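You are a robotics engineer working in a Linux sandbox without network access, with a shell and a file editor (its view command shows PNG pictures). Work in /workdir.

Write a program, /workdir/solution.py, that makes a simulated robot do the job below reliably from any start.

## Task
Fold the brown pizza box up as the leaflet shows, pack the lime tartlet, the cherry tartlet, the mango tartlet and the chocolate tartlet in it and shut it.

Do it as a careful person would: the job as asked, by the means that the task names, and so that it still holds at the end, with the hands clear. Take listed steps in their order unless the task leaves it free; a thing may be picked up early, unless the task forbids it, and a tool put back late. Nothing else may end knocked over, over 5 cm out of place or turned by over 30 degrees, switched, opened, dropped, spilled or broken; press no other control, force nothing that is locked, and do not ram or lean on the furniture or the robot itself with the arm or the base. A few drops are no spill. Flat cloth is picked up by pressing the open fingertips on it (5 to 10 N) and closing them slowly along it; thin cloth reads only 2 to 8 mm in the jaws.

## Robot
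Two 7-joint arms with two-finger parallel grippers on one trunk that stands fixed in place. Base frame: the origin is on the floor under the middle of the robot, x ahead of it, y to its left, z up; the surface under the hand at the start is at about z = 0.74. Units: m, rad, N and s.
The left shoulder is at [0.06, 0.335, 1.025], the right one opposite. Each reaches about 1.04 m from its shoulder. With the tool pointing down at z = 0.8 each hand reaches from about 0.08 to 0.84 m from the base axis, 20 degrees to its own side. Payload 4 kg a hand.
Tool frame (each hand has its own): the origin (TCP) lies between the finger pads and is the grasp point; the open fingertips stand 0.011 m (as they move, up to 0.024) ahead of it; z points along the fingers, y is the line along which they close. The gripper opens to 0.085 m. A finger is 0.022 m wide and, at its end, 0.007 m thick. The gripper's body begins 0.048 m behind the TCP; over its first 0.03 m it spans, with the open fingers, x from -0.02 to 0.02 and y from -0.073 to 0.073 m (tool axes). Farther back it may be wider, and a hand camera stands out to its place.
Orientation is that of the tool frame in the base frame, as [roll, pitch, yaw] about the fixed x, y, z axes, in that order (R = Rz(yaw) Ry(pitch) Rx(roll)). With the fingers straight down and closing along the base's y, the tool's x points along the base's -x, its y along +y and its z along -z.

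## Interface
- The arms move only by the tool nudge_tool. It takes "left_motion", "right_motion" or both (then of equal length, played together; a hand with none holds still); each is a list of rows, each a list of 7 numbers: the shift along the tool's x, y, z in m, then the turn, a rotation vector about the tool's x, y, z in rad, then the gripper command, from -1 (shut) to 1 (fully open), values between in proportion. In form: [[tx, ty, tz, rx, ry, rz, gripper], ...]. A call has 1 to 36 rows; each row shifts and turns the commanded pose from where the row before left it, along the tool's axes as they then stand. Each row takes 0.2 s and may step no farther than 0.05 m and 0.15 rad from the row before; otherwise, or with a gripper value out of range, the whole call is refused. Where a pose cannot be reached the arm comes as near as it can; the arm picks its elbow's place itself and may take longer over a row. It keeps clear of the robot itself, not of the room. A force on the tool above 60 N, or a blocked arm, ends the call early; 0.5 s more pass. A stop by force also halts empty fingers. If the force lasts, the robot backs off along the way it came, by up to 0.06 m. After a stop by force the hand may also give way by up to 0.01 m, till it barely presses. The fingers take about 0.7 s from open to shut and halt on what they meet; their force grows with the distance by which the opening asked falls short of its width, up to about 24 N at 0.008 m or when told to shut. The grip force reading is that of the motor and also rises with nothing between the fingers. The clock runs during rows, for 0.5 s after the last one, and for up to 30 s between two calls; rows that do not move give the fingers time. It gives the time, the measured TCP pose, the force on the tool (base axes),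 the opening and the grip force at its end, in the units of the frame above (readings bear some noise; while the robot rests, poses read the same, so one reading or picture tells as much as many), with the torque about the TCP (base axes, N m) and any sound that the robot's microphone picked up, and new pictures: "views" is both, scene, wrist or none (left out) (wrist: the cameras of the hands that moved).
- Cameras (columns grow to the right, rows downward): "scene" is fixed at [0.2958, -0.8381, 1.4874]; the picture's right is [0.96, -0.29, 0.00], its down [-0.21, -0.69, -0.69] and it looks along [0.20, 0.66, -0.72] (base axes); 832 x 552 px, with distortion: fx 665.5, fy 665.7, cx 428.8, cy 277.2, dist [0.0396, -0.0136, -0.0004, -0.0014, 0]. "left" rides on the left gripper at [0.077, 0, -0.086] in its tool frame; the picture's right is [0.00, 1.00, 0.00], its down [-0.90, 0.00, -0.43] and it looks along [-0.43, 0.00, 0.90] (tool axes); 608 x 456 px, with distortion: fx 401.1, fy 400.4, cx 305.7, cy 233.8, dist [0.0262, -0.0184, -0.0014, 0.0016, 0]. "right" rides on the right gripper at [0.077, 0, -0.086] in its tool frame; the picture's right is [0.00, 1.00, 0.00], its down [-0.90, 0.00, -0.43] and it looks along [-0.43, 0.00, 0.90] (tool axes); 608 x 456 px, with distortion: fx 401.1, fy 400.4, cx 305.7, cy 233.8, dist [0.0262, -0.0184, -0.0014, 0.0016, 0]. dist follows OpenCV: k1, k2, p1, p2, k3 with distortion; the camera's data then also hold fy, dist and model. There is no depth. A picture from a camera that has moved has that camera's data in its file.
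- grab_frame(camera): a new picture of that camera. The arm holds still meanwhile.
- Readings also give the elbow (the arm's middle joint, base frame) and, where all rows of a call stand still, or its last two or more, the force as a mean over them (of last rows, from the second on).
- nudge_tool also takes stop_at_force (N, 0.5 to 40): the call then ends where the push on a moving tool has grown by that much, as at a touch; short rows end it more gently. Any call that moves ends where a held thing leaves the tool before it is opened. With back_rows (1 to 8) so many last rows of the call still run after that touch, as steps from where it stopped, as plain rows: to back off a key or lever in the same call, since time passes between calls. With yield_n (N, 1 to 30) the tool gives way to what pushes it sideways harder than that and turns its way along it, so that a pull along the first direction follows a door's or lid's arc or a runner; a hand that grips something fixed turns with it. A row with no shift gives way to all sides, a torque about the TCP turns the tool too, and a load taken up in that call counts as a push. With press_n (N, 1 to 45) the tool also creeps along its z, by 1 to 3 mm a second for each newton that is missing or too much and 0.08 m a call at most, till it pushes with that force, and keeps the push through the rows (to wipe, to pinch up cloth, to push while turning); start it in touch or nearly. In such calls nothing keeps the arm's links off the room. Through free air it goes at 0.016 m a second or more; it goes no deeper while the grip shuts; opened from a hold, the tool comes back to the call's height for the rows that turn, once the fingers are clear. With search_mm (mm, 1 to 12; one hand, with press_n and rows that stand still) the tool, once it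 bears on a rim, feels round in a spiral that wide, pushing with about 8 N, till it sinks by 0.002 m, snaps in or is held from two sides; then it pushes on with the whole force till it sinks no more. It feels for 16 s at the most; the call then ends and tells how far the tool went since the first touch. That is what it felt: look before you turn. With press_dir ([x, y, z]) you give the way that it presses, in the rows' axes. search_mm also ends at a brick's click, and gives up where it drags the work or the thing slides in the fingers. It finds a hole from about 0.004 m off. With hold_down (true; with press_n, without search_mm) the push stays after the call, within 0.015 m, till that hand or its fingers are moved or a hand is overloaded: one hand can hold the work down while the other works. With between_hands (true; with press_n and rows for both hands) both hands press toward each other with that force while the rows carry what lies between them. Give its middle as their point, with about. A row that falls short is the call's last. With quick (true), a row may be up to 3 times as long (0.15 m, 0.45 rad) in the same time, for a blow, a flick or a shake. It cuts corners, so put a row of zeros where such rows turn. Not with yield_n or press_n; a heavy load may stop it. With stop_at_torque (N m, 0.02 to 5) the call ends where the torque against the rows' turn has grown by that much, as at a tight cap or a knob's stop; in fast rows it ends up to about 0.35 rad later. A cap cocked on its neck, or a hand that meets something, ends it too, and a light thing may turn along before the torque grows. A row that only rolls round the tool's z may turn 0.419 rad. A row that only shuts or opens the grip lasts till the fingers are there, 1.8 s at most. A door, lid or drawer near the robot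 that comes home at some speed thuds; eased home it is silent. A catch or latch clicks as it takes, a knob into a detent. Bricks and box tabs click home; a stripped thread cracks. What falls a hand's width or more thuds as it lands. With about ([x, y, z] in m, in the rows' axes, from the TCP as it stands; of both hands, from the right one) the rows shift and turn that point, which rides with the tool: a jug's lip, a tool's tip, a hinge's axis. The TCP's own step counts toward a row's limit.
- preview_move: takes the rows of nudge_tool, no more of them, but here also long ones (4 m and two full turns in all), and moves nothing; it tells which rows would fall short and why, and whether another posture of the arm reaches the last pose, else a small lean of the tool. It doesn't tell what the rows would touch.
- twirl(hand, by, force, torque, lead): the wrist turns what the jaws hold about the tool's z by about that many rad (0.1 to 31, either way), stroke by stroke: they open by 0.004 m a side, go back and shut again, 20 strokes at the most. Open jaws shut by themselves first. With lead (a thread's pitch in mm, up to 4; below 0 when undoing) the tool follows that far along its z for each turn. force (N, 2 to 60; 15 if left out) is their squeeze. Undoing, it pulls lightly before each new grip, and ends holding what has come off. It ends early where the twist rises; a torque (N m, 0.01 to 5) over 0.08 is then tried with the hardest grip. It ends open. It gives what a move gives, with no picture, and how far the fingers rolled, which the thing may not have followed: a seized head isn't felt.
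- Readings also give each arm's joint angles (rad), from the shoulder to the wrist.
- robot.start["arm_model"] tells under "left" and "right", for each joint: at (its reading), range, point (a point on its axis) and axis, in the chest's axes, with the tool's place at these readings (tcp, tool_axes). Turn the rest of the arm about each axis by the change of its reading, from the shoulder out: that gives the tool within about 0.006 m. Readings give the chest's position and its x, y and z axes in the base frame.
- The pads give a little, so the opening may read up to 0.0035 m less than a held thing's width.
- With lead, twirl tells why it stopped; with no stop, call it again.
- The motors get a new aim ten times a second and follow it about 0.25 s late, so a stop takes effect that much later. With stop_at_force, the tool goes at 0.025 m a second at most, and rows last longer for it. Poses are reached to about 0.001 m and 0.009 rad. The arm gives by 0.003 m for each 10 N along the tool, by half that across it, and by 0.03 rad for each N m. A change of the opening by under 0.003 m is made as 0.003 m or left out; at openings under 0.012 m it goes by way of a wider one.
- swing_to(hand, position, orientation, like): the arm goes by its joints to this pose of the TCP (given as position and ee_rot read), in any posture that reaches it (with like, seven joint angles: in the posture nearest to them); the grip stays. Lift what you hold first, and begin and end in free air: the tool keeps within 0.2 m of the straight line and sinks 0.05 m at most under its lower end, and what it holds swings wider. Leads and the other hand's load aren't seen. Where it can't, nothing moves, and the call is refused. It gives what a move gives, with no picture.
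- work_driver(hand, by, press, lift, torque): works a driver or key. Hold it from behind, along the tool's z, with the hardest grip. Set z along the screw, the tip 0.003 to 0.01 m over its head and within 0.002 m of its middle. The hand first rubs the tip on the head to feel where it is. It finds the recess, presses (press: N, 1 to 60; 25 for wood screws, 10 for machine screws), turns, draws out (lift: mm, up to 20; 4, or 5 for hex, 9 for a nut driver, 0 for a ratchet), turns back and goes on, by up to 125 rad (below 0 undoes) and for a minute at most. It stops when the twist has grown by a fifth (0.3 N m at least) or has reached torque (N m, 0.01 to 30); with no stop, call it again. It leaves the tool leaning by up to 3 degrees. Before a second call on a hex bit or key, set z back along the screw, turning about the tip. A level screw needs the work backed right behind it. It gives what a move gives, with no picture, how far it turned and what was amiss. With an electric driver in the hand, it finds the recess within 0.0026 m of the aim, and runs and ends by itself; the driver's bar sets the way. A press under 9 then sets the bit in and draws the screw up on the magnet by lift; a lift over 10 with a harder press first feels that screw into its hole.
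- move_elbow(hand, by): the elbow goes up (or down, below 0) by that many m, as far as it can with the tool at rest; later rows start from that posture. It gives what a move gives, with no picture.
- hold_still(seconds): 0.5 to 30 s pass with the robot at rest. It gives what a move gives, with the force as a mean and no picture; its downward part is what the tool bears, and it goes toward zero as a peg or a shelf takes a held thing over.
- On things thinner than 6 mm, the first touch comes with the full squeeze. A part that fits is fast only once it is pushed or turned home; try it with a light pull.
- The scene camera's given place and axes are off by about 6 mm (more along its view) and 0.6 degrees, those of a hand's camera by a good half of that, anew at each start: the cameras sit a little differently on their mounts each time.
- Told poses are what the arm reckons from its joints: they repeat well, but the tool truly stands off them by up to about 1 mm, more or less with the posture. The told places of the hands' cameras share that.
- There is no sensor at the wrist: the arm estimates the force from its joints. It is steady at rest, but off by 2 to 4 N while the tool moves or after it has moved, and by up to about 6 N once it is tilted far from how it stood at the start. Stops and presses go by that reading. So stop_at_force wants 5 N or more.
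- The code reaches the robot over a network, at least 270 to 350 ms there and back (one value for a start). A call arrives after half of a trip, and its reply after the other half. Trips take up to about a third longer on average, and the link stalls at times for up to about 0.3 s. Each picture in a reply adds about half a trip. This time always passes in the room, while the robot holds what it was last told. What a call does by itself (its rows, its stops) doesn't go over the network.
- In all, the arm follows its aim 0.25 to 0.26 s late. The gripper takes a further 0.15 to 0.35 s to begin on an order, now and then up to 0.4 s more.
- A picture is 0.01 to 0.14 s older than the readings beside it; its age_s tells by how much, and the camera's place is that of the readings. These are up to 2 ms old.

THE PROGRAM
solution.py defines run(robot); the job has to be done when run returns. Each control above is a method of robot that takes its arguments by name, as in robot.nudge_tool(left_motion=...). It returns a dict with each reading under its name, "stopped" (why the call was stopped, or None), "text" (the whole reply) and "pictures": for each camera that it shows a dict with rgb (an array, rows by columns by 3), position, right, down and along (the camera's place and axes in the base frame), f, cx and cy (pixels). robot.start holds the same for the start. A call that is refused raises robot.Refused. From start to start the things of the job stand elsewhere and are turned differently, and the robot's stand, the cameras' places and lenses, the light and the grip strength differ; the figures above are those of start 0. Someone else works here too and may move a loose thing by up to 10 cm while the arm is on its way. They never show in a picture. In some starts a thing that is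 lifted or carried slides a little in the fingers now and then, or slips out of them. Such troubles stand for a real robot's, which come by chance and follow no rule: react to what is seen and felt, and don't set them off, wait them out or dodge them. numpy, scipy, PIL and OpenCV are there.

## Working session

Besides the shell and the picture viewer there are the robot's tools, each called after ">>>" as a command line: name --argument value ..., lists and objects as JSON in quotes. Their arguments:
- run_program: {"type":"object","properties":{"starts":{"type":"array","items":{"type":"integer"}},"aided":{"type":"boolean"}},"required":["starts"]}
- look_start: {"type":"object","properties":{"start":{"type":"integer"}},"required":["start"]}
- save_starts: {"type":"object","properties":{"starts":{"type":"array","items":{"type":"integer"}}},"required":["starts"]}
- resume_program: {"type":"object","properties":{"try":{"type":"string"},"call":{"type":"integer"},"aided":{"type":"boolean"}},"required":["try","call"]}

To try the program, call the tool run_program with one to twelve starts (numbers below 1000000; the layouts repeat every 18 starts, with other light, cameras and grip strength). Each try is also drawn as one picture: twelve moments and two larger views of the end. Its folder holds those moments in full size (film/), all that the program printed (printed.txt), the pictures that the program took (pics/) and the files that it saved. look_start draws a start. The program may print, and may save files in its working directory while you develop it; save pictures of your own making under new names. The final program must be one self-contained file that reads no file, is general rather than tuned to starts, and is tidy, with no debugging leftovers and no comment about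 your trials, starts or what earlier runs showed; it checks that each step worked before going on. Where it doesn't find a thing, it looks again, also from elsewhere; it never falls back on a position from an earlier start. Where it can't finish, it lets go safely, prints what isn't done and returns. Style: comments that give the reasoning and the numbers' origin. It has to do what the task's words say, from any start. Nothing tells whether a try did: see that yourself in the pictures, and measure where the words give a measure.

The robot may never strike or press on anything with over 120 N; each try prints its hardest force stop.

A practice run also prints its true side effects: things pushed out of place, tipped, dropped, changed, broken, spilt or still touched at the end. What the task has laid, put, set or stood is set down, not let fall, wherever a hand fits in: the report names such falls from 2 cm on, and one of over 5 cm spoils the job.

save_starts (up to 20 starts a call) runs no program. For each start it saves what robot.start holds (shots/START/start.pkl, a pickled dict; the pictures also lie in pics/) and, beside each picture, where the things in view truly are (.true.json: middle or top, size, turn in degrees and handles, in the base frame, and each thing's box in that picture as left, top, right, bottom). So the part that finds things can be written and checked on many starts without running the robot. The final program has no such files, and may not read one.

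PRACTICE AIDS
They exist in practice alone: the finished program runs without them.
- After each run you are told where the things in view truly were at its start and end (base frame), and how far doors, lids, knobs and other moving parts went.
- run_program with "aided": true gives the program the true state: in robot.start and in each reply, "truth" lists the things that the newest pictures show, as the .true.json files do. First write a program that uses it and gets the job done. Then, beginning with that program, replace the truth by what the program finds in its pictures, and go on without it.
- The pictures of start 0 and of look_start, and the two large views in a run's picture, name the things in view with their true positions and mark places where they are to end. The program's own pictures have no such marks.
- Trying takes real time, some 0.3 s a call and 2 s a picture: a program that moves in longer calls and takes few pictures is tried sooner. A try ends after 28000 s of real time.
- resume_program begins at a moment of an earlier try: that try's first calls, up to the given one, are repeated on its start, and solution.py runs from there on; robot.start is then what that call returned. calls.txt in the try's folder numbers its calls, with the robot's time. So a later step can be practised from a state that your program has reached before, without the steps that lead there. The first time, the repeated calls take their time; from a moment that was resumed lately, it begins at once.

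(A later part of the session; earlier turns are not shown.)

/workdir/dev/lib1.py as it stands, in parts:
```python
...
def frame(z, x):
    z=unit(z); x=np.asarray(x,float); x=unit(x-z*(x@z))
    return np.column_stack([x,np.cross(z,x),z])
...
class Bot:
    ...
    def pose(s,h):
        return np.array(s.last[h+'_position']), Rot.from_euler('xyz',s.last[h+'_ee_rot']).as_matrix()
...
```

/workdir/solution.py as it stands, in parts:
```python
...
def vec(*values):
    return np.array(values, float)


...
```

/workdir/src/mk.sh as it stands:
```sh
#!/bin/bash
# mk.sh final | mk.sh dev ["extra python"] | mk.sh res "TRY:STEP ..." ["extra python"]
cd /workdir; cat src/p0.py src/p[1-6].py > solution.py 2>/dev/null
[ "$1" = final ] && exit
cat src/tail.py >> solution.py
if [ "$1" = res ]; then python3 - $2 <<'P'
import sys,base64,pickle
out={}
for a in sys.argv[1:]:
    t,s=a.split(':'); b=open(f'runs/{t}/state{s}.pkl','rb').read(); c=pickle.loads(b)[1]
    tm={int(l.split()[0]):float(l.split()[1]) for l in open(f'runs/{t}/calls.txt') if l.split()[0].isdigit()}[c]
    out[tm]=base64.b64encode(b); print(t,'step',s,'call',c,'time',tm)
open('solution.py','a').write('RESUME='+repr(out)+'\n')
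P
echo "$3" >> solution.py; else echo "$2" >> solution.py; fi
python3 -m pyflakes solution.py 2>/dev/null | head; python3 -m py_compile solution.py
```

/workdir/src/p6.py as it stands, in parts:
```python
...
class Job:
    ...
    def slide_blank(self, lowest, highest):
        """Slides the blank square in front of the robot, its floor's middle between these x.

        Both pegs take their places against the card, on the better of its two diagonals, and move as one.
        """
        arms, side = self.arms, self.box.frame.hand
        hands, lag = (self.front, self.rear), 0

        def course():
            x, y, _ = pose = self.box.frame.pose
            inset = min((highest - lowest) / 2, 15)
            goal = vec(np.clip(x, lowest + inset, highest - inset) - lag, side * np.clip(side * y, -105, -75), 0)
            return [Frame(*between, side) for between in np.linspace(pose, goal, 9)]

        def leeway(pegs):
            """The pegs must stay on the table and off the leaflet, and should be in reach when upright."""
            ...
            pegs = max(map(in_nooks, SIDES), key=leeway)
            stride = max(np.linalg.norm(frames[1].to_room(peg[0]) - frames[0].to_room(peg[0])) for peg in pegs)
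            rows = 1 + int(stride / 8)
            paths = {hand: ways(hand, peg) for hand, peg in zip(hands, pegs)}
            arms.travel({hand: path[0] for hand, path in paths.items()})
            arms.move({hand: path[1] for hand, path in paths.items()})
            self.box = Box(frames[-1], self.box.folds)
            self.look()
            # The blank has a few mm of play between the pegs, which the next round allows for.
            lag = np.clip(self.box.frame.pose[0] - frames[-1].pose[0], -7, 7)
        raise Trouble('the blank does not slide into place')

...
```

```bash
cd /workdir; cat src/p1.py src/p2.py src/p4.py
```

```text
from contextlib import suppress

import cv2
import numpy as np
from scipy.spatial import KDTree
from scipy.spatial.transform import Rotation

X, Y, Z = np.eye(3)
TABLE_Z = 0.74          # m, from the task
HANDS = ('left', 'right')


class Trouble(Exception):
    """A step did not go as it should."""


# --------------------------------------------------------------------------- geometry

def vec(*values):
    return np.array(values, float)


def unit(v):
    return np.asarray(v, float) / np.linalg.norm(v)


def sind(angle):
    return np.sin(np.radians(angle))


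def cosd(angle):
    return np.cos(np.radians(angle))


def turned(axis, angle):
    """Matrix of a turn by `angle` degrees about a unit axis."""
    return cv2.Rodrigues(np.asarray(axis, float) * np.radians(angle))[0]


def tool_axes(along, camera):
    """Tool frame whose fingers point `along` and whose camera stands out toward `camera`."""
    z = unit(along)
    x = unit(camera - z * (camera @ z))
    return np.column_stack([x, np.cross(z, x), z])


class Frame:
    """A frame that lies on the table top, in mm and degrees.

    With hand = -1 its y axis is mirrored, so that one set of paths serves for a lid on either side.
    """

    def __init__(self, x=0.0, y=0.0, yaw=0.0, hand=1):
        self.pose, self.hand = vec(x, y, yaw), hand
        self.axes = turned(Z, yaw) @ np.diag([1, hand, 1])
        self.origin = vec(x, y, 0)

    def to_room(self, points):
        return np.asarray(points, float) @ self.axes.T + self.origin

    def from_room(self, points):
        return (np.asarray(points, float) - self.origin) @ self.axes

    def shifted(self, by):
        return Frame(*self.to_room(by)[:2], self.pose[2], self.hand)


ROOM = Frame()          # the base frame in mm, with z counted from the table top


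def in_mm(position):
    """A position as the robot tells it, in the room frame."""
    return (np.asarray(position, float) - TABLE_Z * Z) * 1000


# --------------------------------------------------------------------------- the arms

SHOULDERS = {'left': vec(60, 335, 285), 'right': vec(60, -335, 285)}
WRIST = 333             # from the fingertips back to the wrist's middle
REACH = vec(255, 690)   # from shoulder to wrist; the elbow stops at 230, and the arm is straight at 735
POSTURE = [-0.5, 0.2, -0.9, 1.5, 0.1, 1.5, 2.7]     # elbow out; the last joint has room for a quarter turn


def tip_ahead(gap):
    """How far the fingertips stand ahead of the TCP (mm): the fingers swing on a linkage."""
    return np.interp(gap, [0, 12, 25, 40, 55.6, 71, 85], [23.8, 24.4, 23.8, 22.3, 19.8, 15.8, 10.7])


class Way:
    """A waypoint of the fingertips; what is left out stays as it was.

    along: where the fingers point; camera: the side to which the hand camera stands out;
    push: the force (N) that the fingertips are to exert there; rows: least number of 0.2 s rows.
    """

    def __init__(self, tip=None, along=None, camera=None, gap=None, push=None, rows=1):
        self.tip, self.along, self.camera = tip, along, camera
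        self.gap, self.push, self.rows = gap, push, rows


class Arms:
    """Moves both hands along waypoints that are given in `self.frame`."""

    def __init__(self, robot):
        self.robot, self.reply, self.frame = robot, robot.start, ROOM
        self.model = robot.start['arm_model']
        self.gap = {hand: self.opening(hand) for hand in HANDS}
        self.clicks = 0     # how many the microphone has picked up
        self.forget_aim()

    def forget_aim(self):
        """At the start, and after a call that ends early, the command is where the hands stand."""
        self.aim = {hand: self.measured(hand) for hand in HANDS}    # the pose last commanded
        self.goal = dict(self.aim)                                  # the same without the allowance for a push
        self.push = {hand: np.zeros(3) for hand in HANDS}

    def call(self, control, **arguments):
        try:
            self.reply = control(**arguments)
        except self.robot.Refused as refusal:
            self.forget_aim()
            raise Trouble('a move was refused (%s)' % refusal) from refusal
        self.clicks += sum(line.count('click') for line in self.reply['text'].splitlines() if 'heard' in line)

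    def measured(self, hand):
        return (in_mm(self.reply[hand + '_position']),
                Rotation.from_euler('xyz', self.reply[hand + '_ee_rot']).as_matrix())

    def opening(self, hand):
        return self.reply[hand + '_finger_gap'] * 1000

    def tip(self, hand):
        tcp, axes = self.measured(hand)
        return self.frame.from_room(tcp + axes[:, 2] * tip_ahead(self.opening(hand)))

    def force(self, hand):
        """The force that the hand exerts."""
        return -np.array(self.reply[hand + '_ft_force']) @ self.frame.axes

    def give(self, hand, force):
        """Shift (mm) and turn (rad) by which the arm yields to a force at the fingertips.

        Commanding that much beyond a contact makes the arm a spring that exerts the force. The joints
        yield by 1 and 2 mrad per N m (shoulder and elbow, wrist); the rest is the task's 0.3 mm/N along
        the tool and half that across it.
        """
        model = self.model[hand]
        turn, shift, points, axes = np.eye(3), np.zeros(3), [], []
        for point, axis, at, now in zip(np.array(model['point']), np.array(model['axis']), model['at'],
                                        self.reply[hand + '_joint angles']):
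            points.append(turn @ point + shift)
            axes.append(turn @ unit(axis))
            joint = turned(unit(axis), np.degrees(now - at))
            turn, shift = turn @ joint, shift + turn @ (point - joint @ point)
        tcp, along = turn @ model['tcp'] + shift, turn @ model['tool_axes'][2]
        jacobian = np.vstack([np.cross(axes, tcp - np.array(points)).T, np.transpose(axes)])
        moment = np.cross(along * tip_ahead(0) / 1000, force)
        yields = jacobian @ (vec(1, 1, 1, 1, 2, 2, 2) * 1e-3 * (jacobian.T @ np.r_[force, moment]))
        return yields[:3] * 1000 + 0.15 * (force + along * (along @ force)), yields[3:] + 0.015 * moment

    def plan(self, hand, ways, step):
        """The commanded pose and opening of each row."""
        (tcp, axes), (goal, wanted), gap = self.aim[hand], self.goal[hand], self.gap[hand]
        tip, push, rows = goal + wanted[:, 2] * tip_ahead(gap), self.push[hand], []
        for way in ways:
            gap = gap if way.gap is None else way.gap
            if way.tip is not None:
                tip, push = self.frame.to_room(way.tip), np.zeros(3)
            if way.push is not None:
                push = self.frame.axes @ way.push
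            wanted = tool_axes(wanted[:, 2] if way.along is None else self.frame.axes @ way.along,
                               wanted[:, 0] if way.camera is None else self.frame.axes @ way.camera)
            goal = tip - wanted[:, 2] * tip_ahead(gap)
            shift, turn = self.give(hand, push)
            end, end_axes = goal + shift, Rotation.from_rotvec(turn).as_matrix() @ wanted
            swing = Rotation.from_matrix(axes.T @ end_axes).as_rotvec()
            count = max(way.rows, int(np.ceil(max(np.linalg.norm(end - tcp) / step, np.linalg.norm(swing) / 0.14))))
            rows += [(tcp + (end - tcp) * part, axes @ Rotation.from_rotvec(swing * part).as_matrix(), gap)
                     for part in np.arange(1, count + 1) / count]
            tcp, axes = end, end_axes
        self.goal[hand], self.push[hand] = (goal, wanted), push
        return rows

    def move(self, paths, step=30, **options):
        """Plays the waypoints of one hand or both, at no more than `step` mm a row."""
        plans = {hand: self.plan(hand, ways, step) for hand, ways in paths.items()}
        count = max(map(len, plans.values()))
        for first in range(0, count, 36):
            motions = {}
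            for hand, plan in plans.items():
                rows = motions[hand + '_motion'] = []
                for index in range(first, min(first + 36, count)):
                    (tcp, axes), (end, end_axes, gap) = self.aim[hand], plan[min(index, len(plan) - 1)]
                    row = [*(end - tcp) @ axes / 1000, *Rotation.from_matrix(axes.T @ end_axes).as_rotvec(),
                           np.clip(gap / 42.5 - 1, -1, 1)]
                    rows.append([float(value) for value in row])
                    self.aim[hand], self.gap[hand] = (end, end_axes), gap
            self.call(self.robot.nudge_tool, **motions, **options)
            short = [hand for hand in plans if hand + ' hand out of reach' in self.reply['text']]
            if self.reply['stopped'] or short:
                self.forget_aim()
                raise Trouble('a move ended early (%s)' % (self.reply['stopped'] or 'out of reach'))

    def travel(self, paths, **options):
        """A move through free air. Its end shows how far the command has crept from what was reckoned."""
        self.move({hand: ways + [Way()] for hand, ways in paths.items()}, step=45, **options)
        for hand in paths:
            # Only part of the miss is taken over, as the rest may be the joints' friction.
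            tcp, axes = self.aim[hand]
            self.aim[hand] = (tcp + 0.6 * (self.measured(hand)[0] - tcp), axes)

    def wait(self, seconds):
        self.call(self.robot.hold_still, seconds=seconds)

    def swing(self, hand, tip):
        """Brings a hand, pointing down, to a place by its joints, in the posture that leaves its wrist free to turn."""
        self.call(self.robot.swing_to, hand=hand, position=list((tip + tip_ahead(0) * Z) / 1000 + TABLE_Z * Z),
                  orientation=[np.pi, 0, np.pi], like=POSTURE)
        self.forget_aim()

    def overreach(self, hand, tip, along=-Z):
        """By how much (a level vector) the wrist would stand too far from the shoulder, or too near."""
        arm = self.frame.to_room(tip) - WRIST * unit(self.frame.axes @ along) - SHOULDERS[hand]
        level, limits = np.hypot(*arm[:2]), np.sqrt(np.maximum(REACH ** 2 - arm[2] ** 2, 0))
        return (level - np.clip(level, *limits)) * unit(arm * vec(1, 1, 0)) @ self.frame.axes

    def nearest(self, hand, tip, along=-Z):
        """The place nearest to `tip`, at its height, that the hand can reach."""
        return tip - self.overreach(hand, tip, along)

    def withdraw(self, height):
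        """Draws both hands back along their fingers, the way they came, until they are that high."""
        paths = {}
        for hand in HANDS:
            tip, along = self.tip(hand), self.measured(hand)[1][:, 2] @ self.frame.axes
            back = np.clip((height - tip[2]) / max(-along[2], 0.1), 0, 150)
            paths[hand] = [Way(tip - min(back, 4) * along, rows=2), Way(self.nearest(hand, tip - back * along, along))]
        self.move(paths)


# --------------------------------------------------------------------------- the table and the tartlets

CELL = 2.0              # mm, of the maps seen from above
GRID = np.stack(np.meshgrid(np.arange(200, 960, CELL), np.arange(-660, 660, CELL), [0.0], indexing='ij'), -1)[:, :, 0]
RIM = 19.0              # height of a tartlet's rim; it is 54 mm across there and 30 mm high in all
FILLINGS = ('lime', 'cherry', 'mango', 'chocolate')


def ring(inner, outer):
    """A filter that gives the mean over a ring (mm)."""
    reach = np.arange(-int(outer / CELL), int(outer / CELL) + 1) * CELL
    radius = np.hypot(*np.meshgrid(reach, reach))
    mask = (radius >= inner) & (radius <= outer)
    return (mask / mask.sum()).astype(np.float32)


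def mean_over(layer, inner, outer):
    return cv2.filter2D(layer.astype(np.float32), -1, ring(inner, outer), borderType=cv2.BORDER_CONSTANT)


def filling_of(rgb, distance):
    """Names a filling by its colour, in shares of the cream's brightness; `distance` is from the middle."""
    rgb = rgb / np.percentile(rgb[distance < 12, 0], 80)
    red, green, blue = np.median(rgb[(distance > 13) & (distance < 19)], 0)
    if green - blue < 0.23:     # 0.05 for the dark fillings, 0.43 for the light ones
        return 'cherry' if 2 * red - green > 1 else 'chocolate'     # 1.4 and 0.5
    # A bright picture turns both light ones the same yellow, but the lime's leaf stays green.
    red, green, blue = rgb[distance < 19].T
    return 'lime' if np.percentile(green - np.maximum(red, blue), 98) > 0.07 else 'mango'


def find_tartlets(picture):
    """The tartlets that a picture shows whole, by filling: a white star, 20 mm across, in a disc of warm colours."""
    pixels = picture.project(GRID + RIM * Z)
    rgb, warm = picture.at(picture.rgb, pixels), np.clip(picture.at(picture.warmth, pixels) / 0.2 - 0.4, 0, 1)
    seen = picture.at(picture.clear, pixels) > 0.99
    # Seen at a slant the cream, which stands above the rim, would seem to lie farther from the camera.
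    pixels = picture.project(GRID + (RIM + 4) * Z)
    cream = ((picture.at(picture.warmth, pixels) < 0.25)
             & (picture.at(picture.rgb.min(2), pixels) > 1.25 * mean_over(rgb.min(2), 13, 20)))
    # A clear star scores 0.9 and the leaflet's drawings up to 0.6. A slant blurs a star down to 0.5; then the
    # disc's outline has to show too, which it does on the table though not on card.
    star = mean_over(cream, 0, 9) - 2 * mean_over(cream, 13, 20)
    disc = mean_over(warm, 21, 26) - mean_over(warm, 29, 34)
    likely = (star > 0.72) | ((cv2.dilate(star, np.ones((5, 5))) > 0.4) & (disc > 0.38))
    likely &= (mean_over(warm > 0.35, 13, 24) > 0.85) & (mean_over(seen, 0, 27) > 0.97)
    score = likely * np.maximum(star, 2 * disc)
    found = {}
    while score.max() > 0:
        distance = np.linalg.norm(GRID - GRID.reshape(-1, 3)[score.argmax()], axis=2)
        found.setdefault(filling_of(rgb, distance), GRID[(distance < 7) & (score > 0.85 * score.max())].mean(0))
        score[distance < 40] = 0
    return found


class Table:
    """What the pictures show of the table top around the box."""

    def __init__(self, pictures, box, tartlets):
        top, other = np.zeros((2, *GRID.shape[:2]), bool)
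        for picture in pictures:
            pixels = picture.project(GRID)
            hidden = cv2.dilate(picture.silhouette(box.corners()), np.ones((9, 9), np.uint8)) > 0
            top |= picture.at(picture.table, pixels) > 0.5
            other |= picture.at(picture.clear & ~hidden, pixels) > 0.99
        # The means bridge the dark joints between the boards.
        top = mean_over(top, 0, 10) > 0.5
        other = mean_over(other & ~top, 0, 6) > 0.9
        for place in tartlets.values():
            distance = np.linalg.norm(GRID - place, axis=2)
            top, other = top | (distance < 45), other & (distance > 55)
        self.top, x = top, GRID[:, 0, 0]
        # The near edge runs along y, where "other" gives way to table; the leaflet stands beyond the box.
        ahead = np.abs(GRID[0, :, 1]) < 300
        turn = np.cumsum((other[:, ahead].sum(1) - top[:, ahead].sum(1)) * (x < 560))
        self.edge = x[np.flatnonzero(turn == turn.max())[-1]] + CELL / 2
        self.leaflet = GRID[other & (GRID[..., 0] > self.edge + 150)]
```

```bash
cd /workdir; python3 - <<'P'
import re
p='src/p6.py'; s=open(p).read()
s=s.replace("""        hands, lag = (self.front, self.rear), 0
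""","""        hands, lag = (self.front, self.rear), np.zeros(3)
""")
s=s.replace("""            goal = vec(np.clip(x, lowest + inset, highest - inset) - lag, side * np.clip(side * y, -105, -75), 0)
""","""            goal = vec(np.clip(x, lowest + inset, highest - inset), side * np.clip(side * y, -105, -75), 0) - lag
""")
s=s.replace("""            # The blank has a few mm of play between the pegs, which the next round allows for.
            lag = np.clip(self.box.frame.pose[0] - frames[-1].pose[0], -7, 7)
""","""            # The blank has up to 7 mm and 3 degrees of play between the pegs, which the next round allows for.
            lag = np.clip(self.box.frame.pose - frames[-1].pose, -vec(7, 0, 3), vec(7, 0, 3))
""")
open(p,'w').write(s)
P
diff src/p6.py src_bak12/p6.py; src/mk.sh final; python3 -m py_compile solution.py; awk 'length>120' solution.py | wc -l; wc -l solution.py; cat src/p3.py src/p5.py
```

```text
285c285
<         hands, lag = (self.front, self.rear), np.zeros(3)
---
>         hands, lag = (self.front, self.rear), 0
290c290
<             goal = vec(np.clip(x, lowest + inset, highest - inset), side * np.clip(side * y, -105, -75), 0) - lag
---
>             goal = vec(np.clip(x, lowest + inset, highest - inset) - lag, side * np.clip(side * y, -105, -75), 0)
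329,330c329,330
<             # The blank has up to 7 mm and 3 degrees of play between the pegs, which the next round allows for.
<             lag = np.clip(self.box.frame.pose - frames[-1].pose, -vec(7, 0, 3), vec(7, 0, 3))
---
>             # The blank has a few mm of play between the pegs, which the next round allows for.
>             lag = np.clip(self.box.frame.pose[0] - frames[-1].pose[0], -7, 7)
0
1478 solution.py

# --------------------------------------------------------------------------- the box

# The box frame has its origin in the middle of the floor, y toward the lid and x away from the robot.
# All sizes were measured on the flat blank, in mm.
CARD = 2.5              # thickness
MID = 1.3               # height of the creases' axes


def mirrored(half):
    return half + [(-x, y) for x, y in reversed(half)]


# name: (parent, a point of the crease, direction from the crease to the free edge, outline on the flat blank)
# The box can rock on the crease between the floor and the back wall, so both their angles count from the table.
PANELS = {
    'floor': (None, (0, 96.8), -Y, mirrored([(91.4, -96.6), (91.4, 96.8)])),
    'front': ('floor', (0, -96.6), -Y, mirrored([(93, -96.6), (93, -139.5)])),
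    'top': ('front', (0, -139.5), -Y, mirrored([(89, -139.5), (89, -146.4)])),
    'inner': ('top', (0, -146.4), -Y, mirrored([(88.5, -146.4), (85.7, -188), (68, -188), (66, -191),
                                                (35, -191), (33, -188)])),
    'back': (None, (0, 96.8), Y, mirrored([(91.4, 96.8), (91.4, 139.8)])),
    'lid': ('back', (0, 139.8), Y, mirrored([(88, 139.8), (88, 322.7)])),
    'flap': ('lid', (0, 322.7), Y, mirrored([(82.5, 322.7), (71, 357.7)])),
}
SIDES = {-1: 'near', 1: 'far'}
for sign, word in SIDES.items():
    for name, parent, crease, out, outline in (
            ('side', 'floor', (91.4, 0), sign * X, [(91.4, -93.3), (134.7, -93.3), (134.7, 93.3), (91.4, 93.3)]),
            ('front ear', word + ' side', (0, -93.3), -Y,
             [(94.5, -93.3), (132.7, -93.3), (132.7, -131), (122.5, -150), (94.5, -150)]),
            ('back ear', word + ' side', (0, 93.3), Y,
             [(94.5, 93.3), (132.7, 93.3), (132.7, 123.5), (123.5, 143.3), (94.5, 143.3)]),
            ('wing', 'lid', (87, 0), sign * X,
             [(87, 144), (100, 150), (114, 165), (122.5, 184), (122.5, 302.5), (87, 315.5)])):
        PANELS[word + ' ' + name] = (parent, (sign * crease[0], crease[1]), out, [(sign * x, y) for x, y in outline])


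class Box:
    """Where the box lies (a Frame) and how far each crease is folded (degrees)."""

    def __init__(self, frame, folds=None):
        self.frame, self.folds = frame, dict(folds or dict.fromkeys(PANELS, 0.0))

    def values(self, names):
        return np.r_[self.frame.pose, [self.folds[name] for name in names]]

    def with_values(self, names, values):
        return Box(Frame(*values[:3], self.frame.hand), {**self.folds, **dict(zip(names, values[3:]))})

    def slope(self):
        """How far the lid has come over: 0 when it lies flat, 180 when it is shut."""
        return self.folds['back'] + self.folds['lid']

    def height(self):
        return np.concatenate(self.corners(), 1)[..., 2].max()

    def corners(self):
        """For each panel its corners in the room: [outer or inner face, corner, xyz]."""
        placed, corners = {None: (self.frame.axes, self.frame.origin)}, []
        for name, (parent, crease, out, outline) in PANELS.items():
            (turn, shift), pivot = placed[parent], vec(*crease, MID)
            fold = turned(vec(out[1], -out[0], 0), self.folds[name])
            turn, shift = placed[name] = turn @ fold, shift + turn @ (pivot - fold @ pivot)
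            corners.append(np.array([[(x, y, z) for x, y in outline] for z in (0, CARD)]) @ turn.T + shift)
        return corners


# --------------------------------------------------------------------------- pictures

# What one of a hand's own fingers hides of its picture (px) when shut and when open, with a margin for the
# camera's mounting. The other finger is its mirror image.
SHUT_FINGER = np.array([(-20, 456), (150, 340), (225, 340), (240, 282), (268, 266), (304, 266), (304, 456)])
OPEN_FINGER = np.array([(-20, 456), (-20, 410), (55, 350), (120, 285), (185, 285), (185, 380), (160, 456)])


class Picture:
    """A picture with its camera, sorted into card, table and the rest."""

    def __init__(self, data, mount, shut=True):
        self.data, self.mount = data, mount
        self.rgb = cv2.GaussianBlur(np.asarray(data['rgb'], np.float32), (0, 0), 0.7)
        self.position = in_mm(data['position'])
        self.axes = np.column_stack([data['right'], data['down'], data['along']])
        finger = cv2.fillPoly(np.zeros(self.rgb.shape[:2], np.uint8), [SHUT_FINGER if shut else OPEN_FINGER], 1)
        self.clear = (finger | finger[:, ::-1]) == 0
        # Logs of colours' ratios don't depend on the light's strength. The table has as much red as blue, so
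        # balancing those on it removes the colour cast. Card is then 0.3 to 0.6 warm and paper up to 0.15.
        warmth, green = self.tints(1)
        table = (green > 0.1) & (green - warmth / 2 > 0.05) & self.clear
        cast, level = (np.median(warmth[table]), np.median(green[table])) if table.any() else (0, 0.2)
        self.warmth, green = self.tints(np.exp(cast * vec(-0.5, 0, 0.5)))
        self.card = (self.warmth > 0.21) & (green < 0.16)
        self.table = (green > 0.45 * level) & ~self.card & self.clear      # glare halves its green at worst

    def tints(self, gains):
        """How warm (red against blue) and how green each pixel is; the offset calms the noise in the dark."""
        red, green, blue = np.moveaxis(np.log(self.rgb * gains + 12), 2, 0)
        # Where a bright picture clips the red, it is put as far above green as green is above blue, as in card.
        red = np.where(self.rgb[..., 0] > 247, np.maximum(red, 2 * green - blue), red)
        return red - blue, green - (red + blue) / 2

    def project(self, points, mount=None):
        """Pixels of room points. `mount` is the camera's true shift (mm) and turn (mrad) in its told axes."""
        mount = self.mount if mount is None else mount
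        seen = ((points - self.position) @ self.axes - mount[:3]) @ cv2.Rodrigues(mount[3:] / 1000)[0]
        # Far outside the view the lens's polynomial turns back on itself, hence the limits.
        x, y = np.moveaxis(np.clip(seen[..., :2] / np.maximum(seen[..., 2:], 10), -30, 30), -1, 0)
        k1, k2, p1, p2, _ = self.data['dist']
        square = np.minimum(x * x + y * y, 1.2)
        scale = 1 + k1 * square + k2 * square ** 2 + 2 * (p1 * np.clip(y, -1, 1) + p2 * np.clip(x, -1, 1))
        return np.stack([self.data['f'] * (x * scale + p2 * square) + self.data['cx'],
                         self.data['fy'] * (y * scale + p1 * square) + self.data['cy']], -1)

    def at(self, layer, pixels):
        """Values of a layer at a table of pixels; 0 outside the picture."""
        return cv2.remap(layer.astype(np.float32), pixels.astype(np.float32), None, cv2.INTER_LINEAR)

    def silhouette(self, corners):
        mask = np.zeros(self.card.shape, np.uint8)
        pixels = np.rint(self.project(np.concatenate(corners, 1)) * 16).astype(np.int32)
        for panel in np.split(pixels, np.cumsum([panel.shape[1] for panel in corners])[:-1], 1):
            cv2.fillPoly(mask, [panel[0]], 1, shift=4)
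            cv2.fillPoly(mask, [panel[1]], 1, shift=4)
        return mask


def overlap(pictures, box):
    """Pixels of card that the box's silhouette covers, less the other pixels that it covers."""
    corners, score = box.corners(), 0
    for picture in pictures:
        covered = (picture.silhouette(corners) > 0) & picture.clear
        score += 2 * np.count_nonzero(covered & picture.card) - np.count_nonzero(covered)
    return score


def climb(pictures, box):
    """Shifts and turns the box while the overlap grows."""
    pose, best, stride = box.frame.pose, overlap(pictures, box), 16
    while stride >= 2:
        before = best
        for change in np.vstack([np.eye(3), -np.eye(3)]) * vec(1, 1, 0.3) * stride:
            score = overlap(pictures, box.with_values([], pose + change))
            if score > best:
                pose, best = pose + change, score
        stride /= 2 if best == before else 1
    return box.with_values([], pose)


def scan(pictures, box, name):
    """Tries all angles of a crease; the expected one stays unless another is clearly better."""
    highest = 54 if name == 'front' else 120        # the sides stop the front wall at 92, and it keeps 0.6 of that
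    tries = [box.with_values([name], np.r_[box.frame.pose, angle]) for angle in range(0, highest + 1, 6)]
    best = max(tries, key=lambda other: overlap(pictures, other))
    return best if overlap(pictures, best) > overlap(pictures, box) + 150 else box


def best_fit(pictures, boxes, creases=()):
    """Coarse fit: of several guesses at the box, each one placed and bent to suit the pictures, the best."""
    boxes = [climb(pictures, box) for box in boxes]
    for name in creases:
        boxes = [scan(pictures, box, name) for box in boxes]
    return max(boxes, key=lambda box: overlap(pictures, box))


def rim(box):
    """Points every 7 mm along all panels' edges, [face, point, xyz], and each one's edge and panel."""
    points, along, panels = [], [], []
    for (name, (_, _, _, outline)), corners in zip(PANELS.items(), box.corners()):
        for first in range(len(outline)):
            start, edge = corners[:, first - 1], corners[:, first] - corners[:, first - 1]
            count = int(np.linalg.norm(np.subtract(outline[first], outline[first - 1])) / 7)
            points.append(start[:, None] + edge[:, None] * (np.arange(count)[:, None] + 0.5) / max(count, 1))
            along += [edge[0] / np.linalg.norm(edge[0])] * count
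            panels += [name] * count
    return np.concatenate(points, 1), np.array(along), np.array(panels)


def match_edges(picture, box, reach):
    """Looks for the card's edge across the box's silhouette, up to `reach` px to either side.

    Returns the rim points that should be seen, their faces and normals, and where along each normal
    the edge was found (nan for nowhere).
    """
    points, along, _ = rim(box)
    pixels = picture.project(points)
    normal = (picture.project(points[0] + along) - pixels[0]) @ [[0, 1], [-1, 0]]
    normal /= np.linalg.norm(normal, axis=1, keepdims=True) + 1e-9
    across = lambda middle, steps: middle[:, None] + normal[:, None] * steps[:, None]
    covered = picture.at(picture.silhouette(box.corners()), across(pixels.mean(0), vec(-6, -3.5, 3.5, 6))) > 0.5
    normal[covered[:, 2]] *= -1
    face = (np.sum((pixels[1] - pixels[0]) * normal, 1) > 0).astype(int)
    pixels = pixels[face, np.arange(len(face))]
    steps = np.arange(-reach - 5, reach + 6.0)
    profile = across(pixels, steps)
    index = np.flatnonzero((covered[:, 0] == covered[:, 1]) & (covered[:, 2] == covered[:, 3])
                           & (covered[:, 1] != covered[:, 2]) & (picture.at(picture.clear, profile).min(1) > 0.99))
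    found = np.full(len(index), np.nan)
    cards, colours = picture.at(picture.card, profile) > 0.5, picture.at(picture.rgb, profile)
    for row, (card, colour) in enumerate(zip(cards[index], colours[index])):
        ends = [i for i in np.flatnonzero(card[4:-5] & ~card[5:-4]) + 4
                if card[i - 3:i].all() and not card[i + 1:i + 5].any()]
        if ends:
            # The edge lies where the blend from the card's colour to the background's is half done.
            i = min(ends, key=lambda end: abs(steps[end]))
            blend = colour[i - 2:i + 5] @ vec(1, 0, -1)
            share = np.clip((blend[1:-1] - blend[-1]) / max(blend[0] - blend[-1], 1), 0, 1)
            found[row] = steps[i] - 1.5 + share.sum() + pixels[index[row]] @ normal[index[row]]
    return index, face[index], normal[index], found


def refine(pictures, box, names=(), calibrate=False):
    """Fine fit of the box's place and the named creases to the card's edges, by least squares.

    With `calibrate` the cameras' mounts are fitted too. Returns the box and the share of its
    silhouette that was found within 2 px.
    """
    mounts = list({id(picture.mount): picture.mount for picture in pictures}.values()) if calibrate else []
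    count = 3 + len(names)
    values = np.concatenate([box.values(names), *mounts])
    expected = np.r_[values[:count], np.zeros(6 * len(mounts))]
    # How far each value may well be off; the mounts' 3.5 mm and 6 mrad are the task's.
    spread = np.r_[20, 20, 5, np.full(len(names), 10), [3.5, 3.5, 3.5, 6, 6, 6] * len(mounts)]

    def misses(trial):
        points = rim(box.with_values(names, trial[:count]))[0]
        tried = {id(mount): part for mount, part in zip(mounts, trial[count:].reshape(-1, 6))}
        return np.concatenate([
            np.sum(picture.project(points[face, index], tried.get(id(picture.mount))) * normal, 1) - found
            for picture, (index, face, normal, found) in zip(pictures, matches)])

    for reach in (14, 8, 4, 4):
        matches = [match_edges(picture, box, reach) for picture in pictures]
        miss = misses(values)
        slopes = np.nan_to_num([(misses(values + change) - miss) / 0.05 for change in np.eye(len(values)) * 0.05])
        # Edges that are far off for this round count less: they belong to something else.
        weights = np.nan_to_num(1 / (1 + (miss / (reach / 4)) ** 2))
        values = values - np.linalg.solve((slopes * weights) @ slopes.T + np.diag(spread ** -2.0),
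                                          (slopes * weights) @ np.nan_to_num(miss) + (values - expected) / spread ** 2)
        box = box.with_values(names, values[:count])
        for mount, part in zip(mounts, values[count:].reshape(-1, 6)):
            mount[:] = part
    miss = misses(values)
    return box, np.count_nonzero(np.abs(miss) < 2) / max(len(miss), 40)


def search_blank(pictures):
    """Finds the flat blank anywhere on the table, with its lid to either side."""
    flat = [Box(Frame(x, y, yaw, hand)) for x in range(400, 800, 50) for y in range(-300, 301, 60)
            for yaw in range(-60, 61, 30) for hand in (1, -1)]
    flat.sort(key=lambda box: -overlap(pictures, box))
    starts = [box for hand in (1, -1) for box in [box for box in flat if box.frame.hand == hand][:2]]
    return best_fit(pictures, starts)


# --------------------------------------------------------------------------- paths of a finger on the card

# The shut fingers act as one peg. Its tip reaches 11 mm to the camera's side and the opposite one
# (the narrow sides), and 7 mm, higher up 12.5 mm, to the flat sides. Card yields at about 0.22 N m a
# crease, bends back by 15 degrees without a trace, and keeps 0.6 of a fold that is held for 8 s.
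CREASE_MOMENT = 220     # N mm
KEPT = 0.6


class Fold:
    """A flat panel that a narrow side of the peg folds up by its free edge."""

    def __init__(self, crease, out, length, camera, lift):
        self.crease, self.out, self.length = vec(*crease, MID), out, length
        self.camera, self.lift = camera, lift      # lift: the force (N) at the edge that folds the panel

    def radial(self, angle):
        return cosd(angle) * self.out + sind(angle) * Z

    def normal(self, angle):
        return -sind(angle) * self.out + cosd(angle) * Z

    def angle_at(self, rise):
        return np.degrees(np.arcsin(rise / self.length))

    def way(self, angle, push=None, rows=1, depth=0, lean=0, off=0):
        """The peg, leaning outward, against the panel at that angle, its tip `depth` past the edge."""
        along = -Z * cosd(lean) - self.out * sind(lean)
        edge = self.crease + self.length * self.radial(angle) - MID * self.normal(angle) + off * self.out
        corner = edge + depth * (along if angle + lean < 90 else -self.radial(angle))
        return Way(corner - 11 * self.normal(90 - lean), along, self.camera, 0, push, rows)

    def angle_under(self, tip, lean):
        """The angle of the panel on which the leaning peg's corner rests."""
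        arm = tip + 11 * self.normal(90 - lean) - self.crease
        return np.degrees(np.arctan2(arm[2], arm @ self.out) + MID / np.hypot(arm[2], arm @ self.out))


def holding(place, lean, push, camera=-X):
    """Waypoints above the card, and from there down onto it, for the hand that holds the box."""
    along = unit(-Z - lean)
    axes = tool_axes(along, camera)
    tip = vec(*place, CARD + 11 * abs(axes[2, 0]) + 5 * abs(axes[2, 1]))
    return [Way(vec(*place, 100), along, camera, 0), Way(tip + 8 * Z)], [Way(tip, rows=2), Way(push=push, rows=3)]


def in_nooks(across):
    """Two pegs that cage the flat blank; for each its place, its way out of that, and its push.

    One stands in the corner between a front ear and the inner wall, the other one in the notch between
    the opposite back ear and its wing. They press lightly on the table, so as not to ride over the card.
    """
    toward = unit(vec(-217 * across, 307, 0))
    return ((vec(99.3 * across, -157, 0), vec(0.7 * across, -0.7, 0), 2 * toward - 5 * Z),
            (vec(-118 * across, 150.3, 0), vec(-1.4 * across, 0.6, 0), -2 * toward - 5 * Z))


def around_ear(across, end, angle):
    """The peg on an ear's outer face, low down and leaning away from it, so that it tips the side least.

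    A side that tips in by 2 degrees sets the ear's corner on the floor, where it catches in a slot. So while the
    ear passes the slots, the peg slides toward the crease, and its friction holds the side out.
    """
    radial = cosd(angle) * end * Y - sind(angle) * across * X
    normal = -sind(angle) * end * Y - cosd(angle) * across * X
    radius = np.interp(angle, [-42, 0, 50, 110, 150], [36, 44, 40, 26, 34])
    peg = MID + np.abs(normal) @ vec(11, 9, 0)
    return Way(vec(93 * across, 93.3 * end, 9) + radius * radial - peg * normal, -Z - 0.12 * end * Y, -X, 0)


def over_front(angle, radius, ahead=11, wall=90, push=None, rows=2):
    """The peg on the inner wall, `angle` from upright, as that rolls over the front wall, which stands at `wall`.

    The peg's middle is `ahead` of the touch. The two creases of the wall's top share the turn unevenly; `top` is
    the first one's measured part.
    """
    top = np.interp(angle, [0, 90, 130, 150, 165, 180], [0, 66, 88, 93, 85, 70])
    up = lambda tilt: vec(0, sind(tilt), cosd(tilt))
    touch = vec(0, -96.6, MID) + 42.9 * up(wall - 90) + 6.9 * up(top) + radius * up(angle) - MID * up(angle + 90)
    lean = np.interp(angle, [120, 160], [0, 0.1])
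    push = CREASE_MOMENT / (radius + 3) * up(angle + 90) if push is None else vec(0, *push)
    return Way(touch + vec(0, ahead, -11 * lean), -Z - lean * Y, Y, 0, push, rows)


def at_foot(wall, turn, height, push=(0, 0), rows=2):
    """The peg against the foot of the inner wall (at y = `wall`), turned from a narrow side (0) to a flat one (90)."""
    tip = vec(0, wall + 11 * cosd(turn) + 12.5 * sind(turn), height)
    return Way(tip, -Z - 0.12 * Y, turned(Z, turn) @ Y, 0, vec(0, *push), rows)


def on_tray(angle, push=0, off=0, rows=1):
    """The peg, leaning by 35 degrees, on the middle of the front wall of a tray that stands `angle` off the table.

    That is 23 mm above the floor's crease, so a push square to the wall folds that crease with little friction.
    """
    out, up = vec(0, -cosd(angle), sind(angle)), vec(0, sind(angle), cosd(angle))
    tip = vec(0, 96.8, MID) + (193.4 + MID + 7 * abs(cosd(angle + 35)) + off) * out + 23 * up
    return Way(tip, vec(0, sind(35), -cosd(35)), -X, 0, -push * out, rows)


def lid_axes(slope):
    """Along the lid, and out of its inner face, when it has come that far from lying flat."""
    return vec(0, cosd(slope), sind(slope)), vec(0, -sind(slope), cosd(slope))


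def lid_point(back, lid, distance):
    """A point on the lid's middle line and mid thickness, that far from its crease."""
    return vec(0, 96.8, MID) + 43 * lid_axes(back)[0] + distance * lid_axes(back + lid)[0]


def on_lid(back, lid, distance, lean, force=None, drag=0.0, rows=1):
    """The peg, leaning away from the box, with its tip against the lid's outer face."""
    along, inward = lid_axes(back + lid)
    if force is None:
        force = CREASE_MOMENT / (distance + np.interp(back, [80, 90], [30, 0]))
    # As the lid comes over, the touch wanders from the peg's bulge to its tip's far corner.
    peg = np.interp(back + lid + lean - 90, [0, 35, 80, 100], [12.5, 7, 7, -7]) * vec(0, -cosd(lean), sind(lean))
    return Way(lid_point(back, lid, distance) - MID * inward - peg, vec(0, -sind(lean), -cosd(lean)), -X, 0,
               force * (inward + drag * along), rows)


def at_front(y, z, lean, push=None, rows=1):
    """The peg, leaning out over the front wall, with its corner that faces the box at (y, z)."""
    side, up = lid_axes(lean)
    return Way(vec(0, y, z) - 11 * side, -up, Y, 0, push, rows)
```

>>> run_program --starts '[240,241,242,243,244,245,246,247,248,249,250,251]' --aided false

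```text
start 240: the program ran to its end; ended at 831 s after 213 calls; force stops 0; side effects: none; picture: runs/095_start240/film.png
truly, at the start (base frame, m): brown pizza box middle [0.609, -0.133, 0.741], turned 5.0 degrees; lime tartlet middle [0.512, 0.276, 0.755], turned 56.0 degrees; brown pizza box inside top [0.609, -0.131, 0.743], turned 5.0 degrees; cherry tartlet middle [0.546, -0.415, 0.755], turned -139.0 degrees; mango tartlet middle [0.709, 0.263, 0.755], turned 47.0 degrees; chocolate tartlet middle [0.675, -0.465, 0.755], turned -177.0 degrees; brown pizza box left lid wing middle [0.484, 0.091, 0.741], turned to 0.0 degrees (shut 90.0, open 0.0); brown pizza box left front ear middle [0.508, -0.263, 0.741], turned to 0.0 degrees (shut 90.0, open 0.0); brown pizza box lid middle [0.588, 0.097, 0.741], turned to 0.0 degrees (shut 90.0, open 0.0); brown pizza box lid flap middle [0.578, 0.205, 0.741], turned to 0.0 degrees (shut 90.0, open 0.0); brown pizza box left side middle [0.497, -0.143, 0.741], turned to 0.0 degrees (shut 90.0, open 0.0); brown pizza box back wall middle [0.598, -0.015, 0.741], turned to -0.0 degrees (shut 90.0, open 0.0); brown pizza box left back ear middle [0.486, -0.026, 0.741], turned to 0.0 degrees (shut 90.0, open 0.0); brown pizza box front wall middle [0.62, -0.251, 0.741], turned to -0.0 degrees (shut 90.0, open 0.0); brown pizza box wall top middle [0.623, -0.275, 0.741], turned to 0.0 degrees (shut 90.0, open 0.0); brown pizza box right lid wing middle [0.691, 0.11, 0.741], turned to 0.0 degrees (shut 90.0, open 0.0)
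truly, at the end (base frame, m): brown pizza box middle [0.571, -0.105, 0.741], turned 1.0 degrees; brown pizza box inside top [0.571, -0.104, 0.743], turned 1.0 degrees; brown pizza box wall top middle [0.572, -0.199, 0.784], turned to 91.4 degrees (shut 90.0, open 0.0); brown pizza box front wall middle [0.572, -0.202, 0.763], turned to 89.3 degrees (shut 90.0, open 0.0); brown pizza box lid flap middle [0.572, -0.191, 0.765], turned to 85.9 degrees (shut 90.0, open 0.0); brown pizza box inner wall middle [0.572, -0.195, 0.763], turned to 87.7 degrees (shut 90.0, open 0.0); brown pizza box lid middle [0.571, -0.098, 0.783], turned to 93.7 degrees (shut 90.0, open 0.0); brown pizza box left lid wing middle [0.485, -0.102, 0.767], turned to 93.2 degrees (shut 90.0, open 0.0); brown pizza box right lid wing middle [0.656, -0.1, 0.767], turned to 95.2 degrees (shut 90.0, open 0.0); brown pizza box left side middle [0.479, -0.106, 0.763], turned to 89.3 degrees (shut 90.0, open 0.0); brown pizza box right side middle [0.663, -0.104, 0.763], turned to 89.3 degrees (shut 90.0, open 0.0); brown pizza box back wall middle [0.57, -0.008, 0.763], turned to 87.1 degrees (shut 90.0, open 0.0); box leaflet middle [0.937, -0.21, 0.873], turned -107.0 degrees
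truly, parts that move: brown pizza box left lid wing turns from 90 (shut) to 0 (open) degrees: 0 at the start, 0 to 156.3 on the way, 93.2 at the end; brown pizza box left front ear turns from 90 (shut) to 0 (open) degrees: 0 at the start, -27.9 to 149.7 on the way, 89.5 at the end; brown pizza box lid turns from 90 (shut) to 0 (open) degrees: 0 at the start, -1.2 to 93.7 on the way, 93.7 at the end; brown pizza box lid flap turns from 90 (shut) to 0 (open) degrees: 0 at the start, 0 to 115.8 on the way, 85.9 at the end; brown pizza box left side turns from 90 (shut) to 0 (open) degrees: 0 at the start, 0 to 146.4 on the way, 89.3 at the end; brown pizza box back wall turns from 90 (shut) to 0 (open) degrees: -0 at the start, -0.2 to 90.7 on the way, 87.1 at the end; brown pizza box left back ear turns from 90 (shut) to 0 (open) degrees: 0 at the start, -27.9 to 144.6 on the way, 89.3 at the end; brown pizza box front wall turns from 90 (shut) to 0 (open) degrees: -0 at the start, -0 to 92 on the way, 89.3 at the end
Done: the box is folded, packed and shut.

start 241: the program ran to its end; ended at 919 s after 260 calls; force stops 0; side effects: tartlet broken; picture: runs/095_start241/film.png
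truly, at the start (base frame, m): brown pizza box middle [0.612, -0.091, 0.741], turned -18.0 degrees; lime tartlet middle [0.529, 0.313, 0.755], turned -98.0 degrees; brown pizza box inside top [0.612, -0.089, 0.743], turned -18.0 degrees; cherry tartlet middle [0.615, -0.412, 0.755], turned 63.0 degrees; mango tartlet middle [0.789, 0.321, 0.755], turned -4.0 degrees; chocolate tartlet middle [0.737, -0.52, 0.755], turned -149.0 degrees; brown pizza box inner wall middle [0.559, -0.25, 0.741], turned to 0.0 degrees (shut 90.0, open 0.0); brown pizza box left front ear middle [0.467, -0.17, 0.741], turned to 0.0 degrees (shut 90.0, open 0.0); brown pizza box wall top middle [0.567, -0.227, 0.741], turned to 0.0 degrees (shut 90.0, open 0.0); brown pizza box front wall middle [0.575, -0.203, 0.741], turned to -0.0 degrees (shut 90.0, open 0.0); brown pizza box left back ear middle [0.541, 0.056, 0.741], turned to 0.0 degrees (shut 90.0, open 0.0); brown pizza box left lid wing middle [0.586, 0.164, 0.741], turned to 0.0 degrees (shut 90.0, open 0.0); brown pizza box left side middle [0.504, -0.056, 0.741], turned to 0.0 degrees (shut 90.0, open 0.0); brown pizza box right front ear middle [0.681, -0.241, 0.741], turned to 0.0 degrees (shut 90.0, open 0.0); brown pizza box back wall middle [0.649, 0.021, 0.741], turned to -0.0 degrees (shut 90.0, open 0.0); brown pizza box lid middle [0.684, 0.129, 0.741], turned to 0.0 degrees (shut 90.0, open 0.0)
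truly, at the end (base frame, m): brown pizza box middle [0.569, -0.092, 0.741], turned 0.0 degrees; lime tartlet middle [0.603, -0.054, 0.758], turned -100.0 degrees; brown pizza box inside top [0.569, -0.09, 0.743], turned 0.0 degrees; cherry tartlet middle [0.616, -0.429, 0.755], turned 57.0 degrees; mango tartlet middle [0.789, 0.321, 0.755], turned -4.0 degrees; chocolate tartlet middle [0.737, -0.52, 0.755], turned -149.0 degrees; brown pizza box wall top middle [0.569, -0.185, 0.785], turned to 90.2 degrees (shut 90.0, open 0.0); brown pizza box front wall middle [0.569, -0.188, 0.763], turned to 89.3 degrees (shut 90.0, open 0.0); brown pizza box lid flap middle [0.569, 0.119, 0.943], turned to 67.2 degrees (shut 90.0, open 0.0); brown pizza box right side middle [0.661, -0.091, 0.763], turned to 89.1 degrees (shut 90.0, open 0.0); brown pizza box left lid wing middle [0.483, 0.07, 0.861], turned to 94.7 degrees (shut 90.0, open 0.0); brown pizza box lid middle [0.569, 0.082, 0.85], turned to 15.6 degrees (shut 90.0, open 0.0); box leaflet middle [0.921, -0.121, 0.873], turned -96.0 degrees
truly, parts that move: brown pizza box inner wall turns from 90 (shut) to 0 (open) degrees: 0 at the start, 0 to 103.4 on the way, 88.9 at the end; brown pizza box left front ear turns from 90 (shut) to 0 (open) degrees: 0 at the start, -27.9 to 146.4 on the way, 89.5 at the end; brown pizza box wall top turns from 90 (shut) to 0 (open) degrees: 0 at the start, 0 to 97.7 on the way, 90.2 at the end; brown pizza box front wall turns from 90 (shut) to 0 (open) degrees: -0 at the start, -0.1 to 91.7 on the way, 89.3 at the end; brown pizza box left back ear turns from 90 (shut) to 0 (open) degrees: 0 at the start, -27.9 to 150 on the way, 86.8 at the end; brown pizza box left lid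 wing turns from 90 (shut) to 0 (open) degrees: 0 at the start, 0 to 158.7 on the way, 94.7 at the end; brown pizza box left side turns from 90 (shut) to 0 (open) degrees: 0 at the start, 0 to 146.5 on the way, 89.7 at the end; brown pizza box right front ear turns from 90 (shut) to 0 (open) degrees: 0 at the start, -27.9 to 143.2 on the way, 89.5 at the end
  trouble: the cherry tartlet is not in the fingers
  trouble: the cherry tartlet is not in the fingers
  trouble: the cherry tartlet is not in the fingers
  trouble: the cherry tartlet is not in the fingers
  trouble: the cherry tartlet is not in the fingers
  trouble: the cherry tartlet is not in the fingers
  trouble: the cherry tartlet is not in the fingers
  trouble: the cherry tartlet is not in the fingers
Not done: pack the tartlets; shut the lid.

start 242: the program ran to its end; ended at 772 s after 200 calls; force stops 0; side effects: none; picture: runs/095_start242/film.png
truly, at the start (base frame, m): brown pizza box middle [0.541, -0.139, 0.741], turned -26.0 degrees; lime tartlet middle [0.447, 0.292, 0.755], turned 148.0 degrees; brown pizza box inside top [0.542, -0.138, 0.743], turned -26.0 degrees; cherry tartlet middle [0.506, -0.447, 0.755], turned 179.0 degrees; mango tartlet middle [0.59, 0.35, 0.755], turned -135.0 degrees; chocolate tartlet middle [0.609, -0.472, 0.755], turned 6.0 degrees; brown pizza box left lid wing middle [0.55, 0.117, 0.741], turned to 0.0 degrees (shut 90.0, open 0.0); brown pizza box left back ear middle [0.491, 0.016, 0.741], turned to 0.0 degrees (shut 90.0, open 0.0); brown pizza box lid middle [0.642, 0.069, 0.741], turned to 0.0 degrees (shut 90.0, open 0.0); brown pizza box lid flap middle [0.689, 0.167, 0.741], turned to 0.0 degrees (shut 90.0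, open 0.0); brown pizza box back wall middle [0.593, -0.033, 0.741], turned to -0.0 degrees (shut 90.0, open 0.0); brown pizza box inner wall middle [0.468, -0.29, 0.741], turned to 0.0 degrees (shut 90.0, open 0.0); brown pizza box wall top middle [0.479, -0.268, 0.741], turned to 0.0 degrees (shut 90.0, open 0.0); brown pizza box front wall middle [0.49, -0.246, 0.741], turned to -0.0 degrees (shut 90.0, open 0.0); brown pizza box left front ear middle [0.387, -0.199, 0.741], turned to 0.0 degrees (shut 90.0, open 0.0); brown pizza box right lid wing middle [0.736, 0.026, 0.741], turned to 0.0 degrees (shut 90.0, open 0.0)
truly, at the end (base frame, m): brown pizza box middle [0.536, -0.104, 0.741], turned 0.0 degrees; brown pizza box inside top [0.536, -0.102, 0.743], turned 0.0 degrees; brown pizza box wall top middle [0.536, -0.197, 0.785], turned to 90.1 degrees (shut 90.0, open 0.0); brown pizza box front wall middle [0.536, -0.201, 0.763], turned to 89.3 degrees (shut 90.0, open 0.0); brown pizza box lid flap middle [0.536, -0.189, 0.766], turned to 86.1 degrees (shut 90.0, open 0.0); brown pizza box inner wall middle [0.536, -0.193, 0.763], turned to 89.0 degrees (shut 90.0, open 0.0); brown pizza box lid middle [0.536, -0.097, 0.784], turned to 93.4 degrees (shut 90.0, open 0.0); brown pizza box right lid wing middle [0.621, -0.099, 0.767], turned to 94.6 degrees (shut 90.0, open 0.0); brown pizza box left lid wing middle [0.449, -0.1, 0.767], turned to 92.2 degrees (shut 90.0, open 0.0); brown pizza box left side middle [0.444, -0.104, 0.763], turned to 89.7 degrees (shut 90.0, open 0.0); brown pizza box right side middle [0.627, -0.104, 0.763], turned to 89.7 degrees (shut 90.0, open 0.0); brown pizza box back wall middle [0.536, -0.006, 0.763], turned to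 87.1 degrees (shut 90.0, open 0.0); box leaflet middle [0.877, -0.193, 0.873], turned -108.0 degrees
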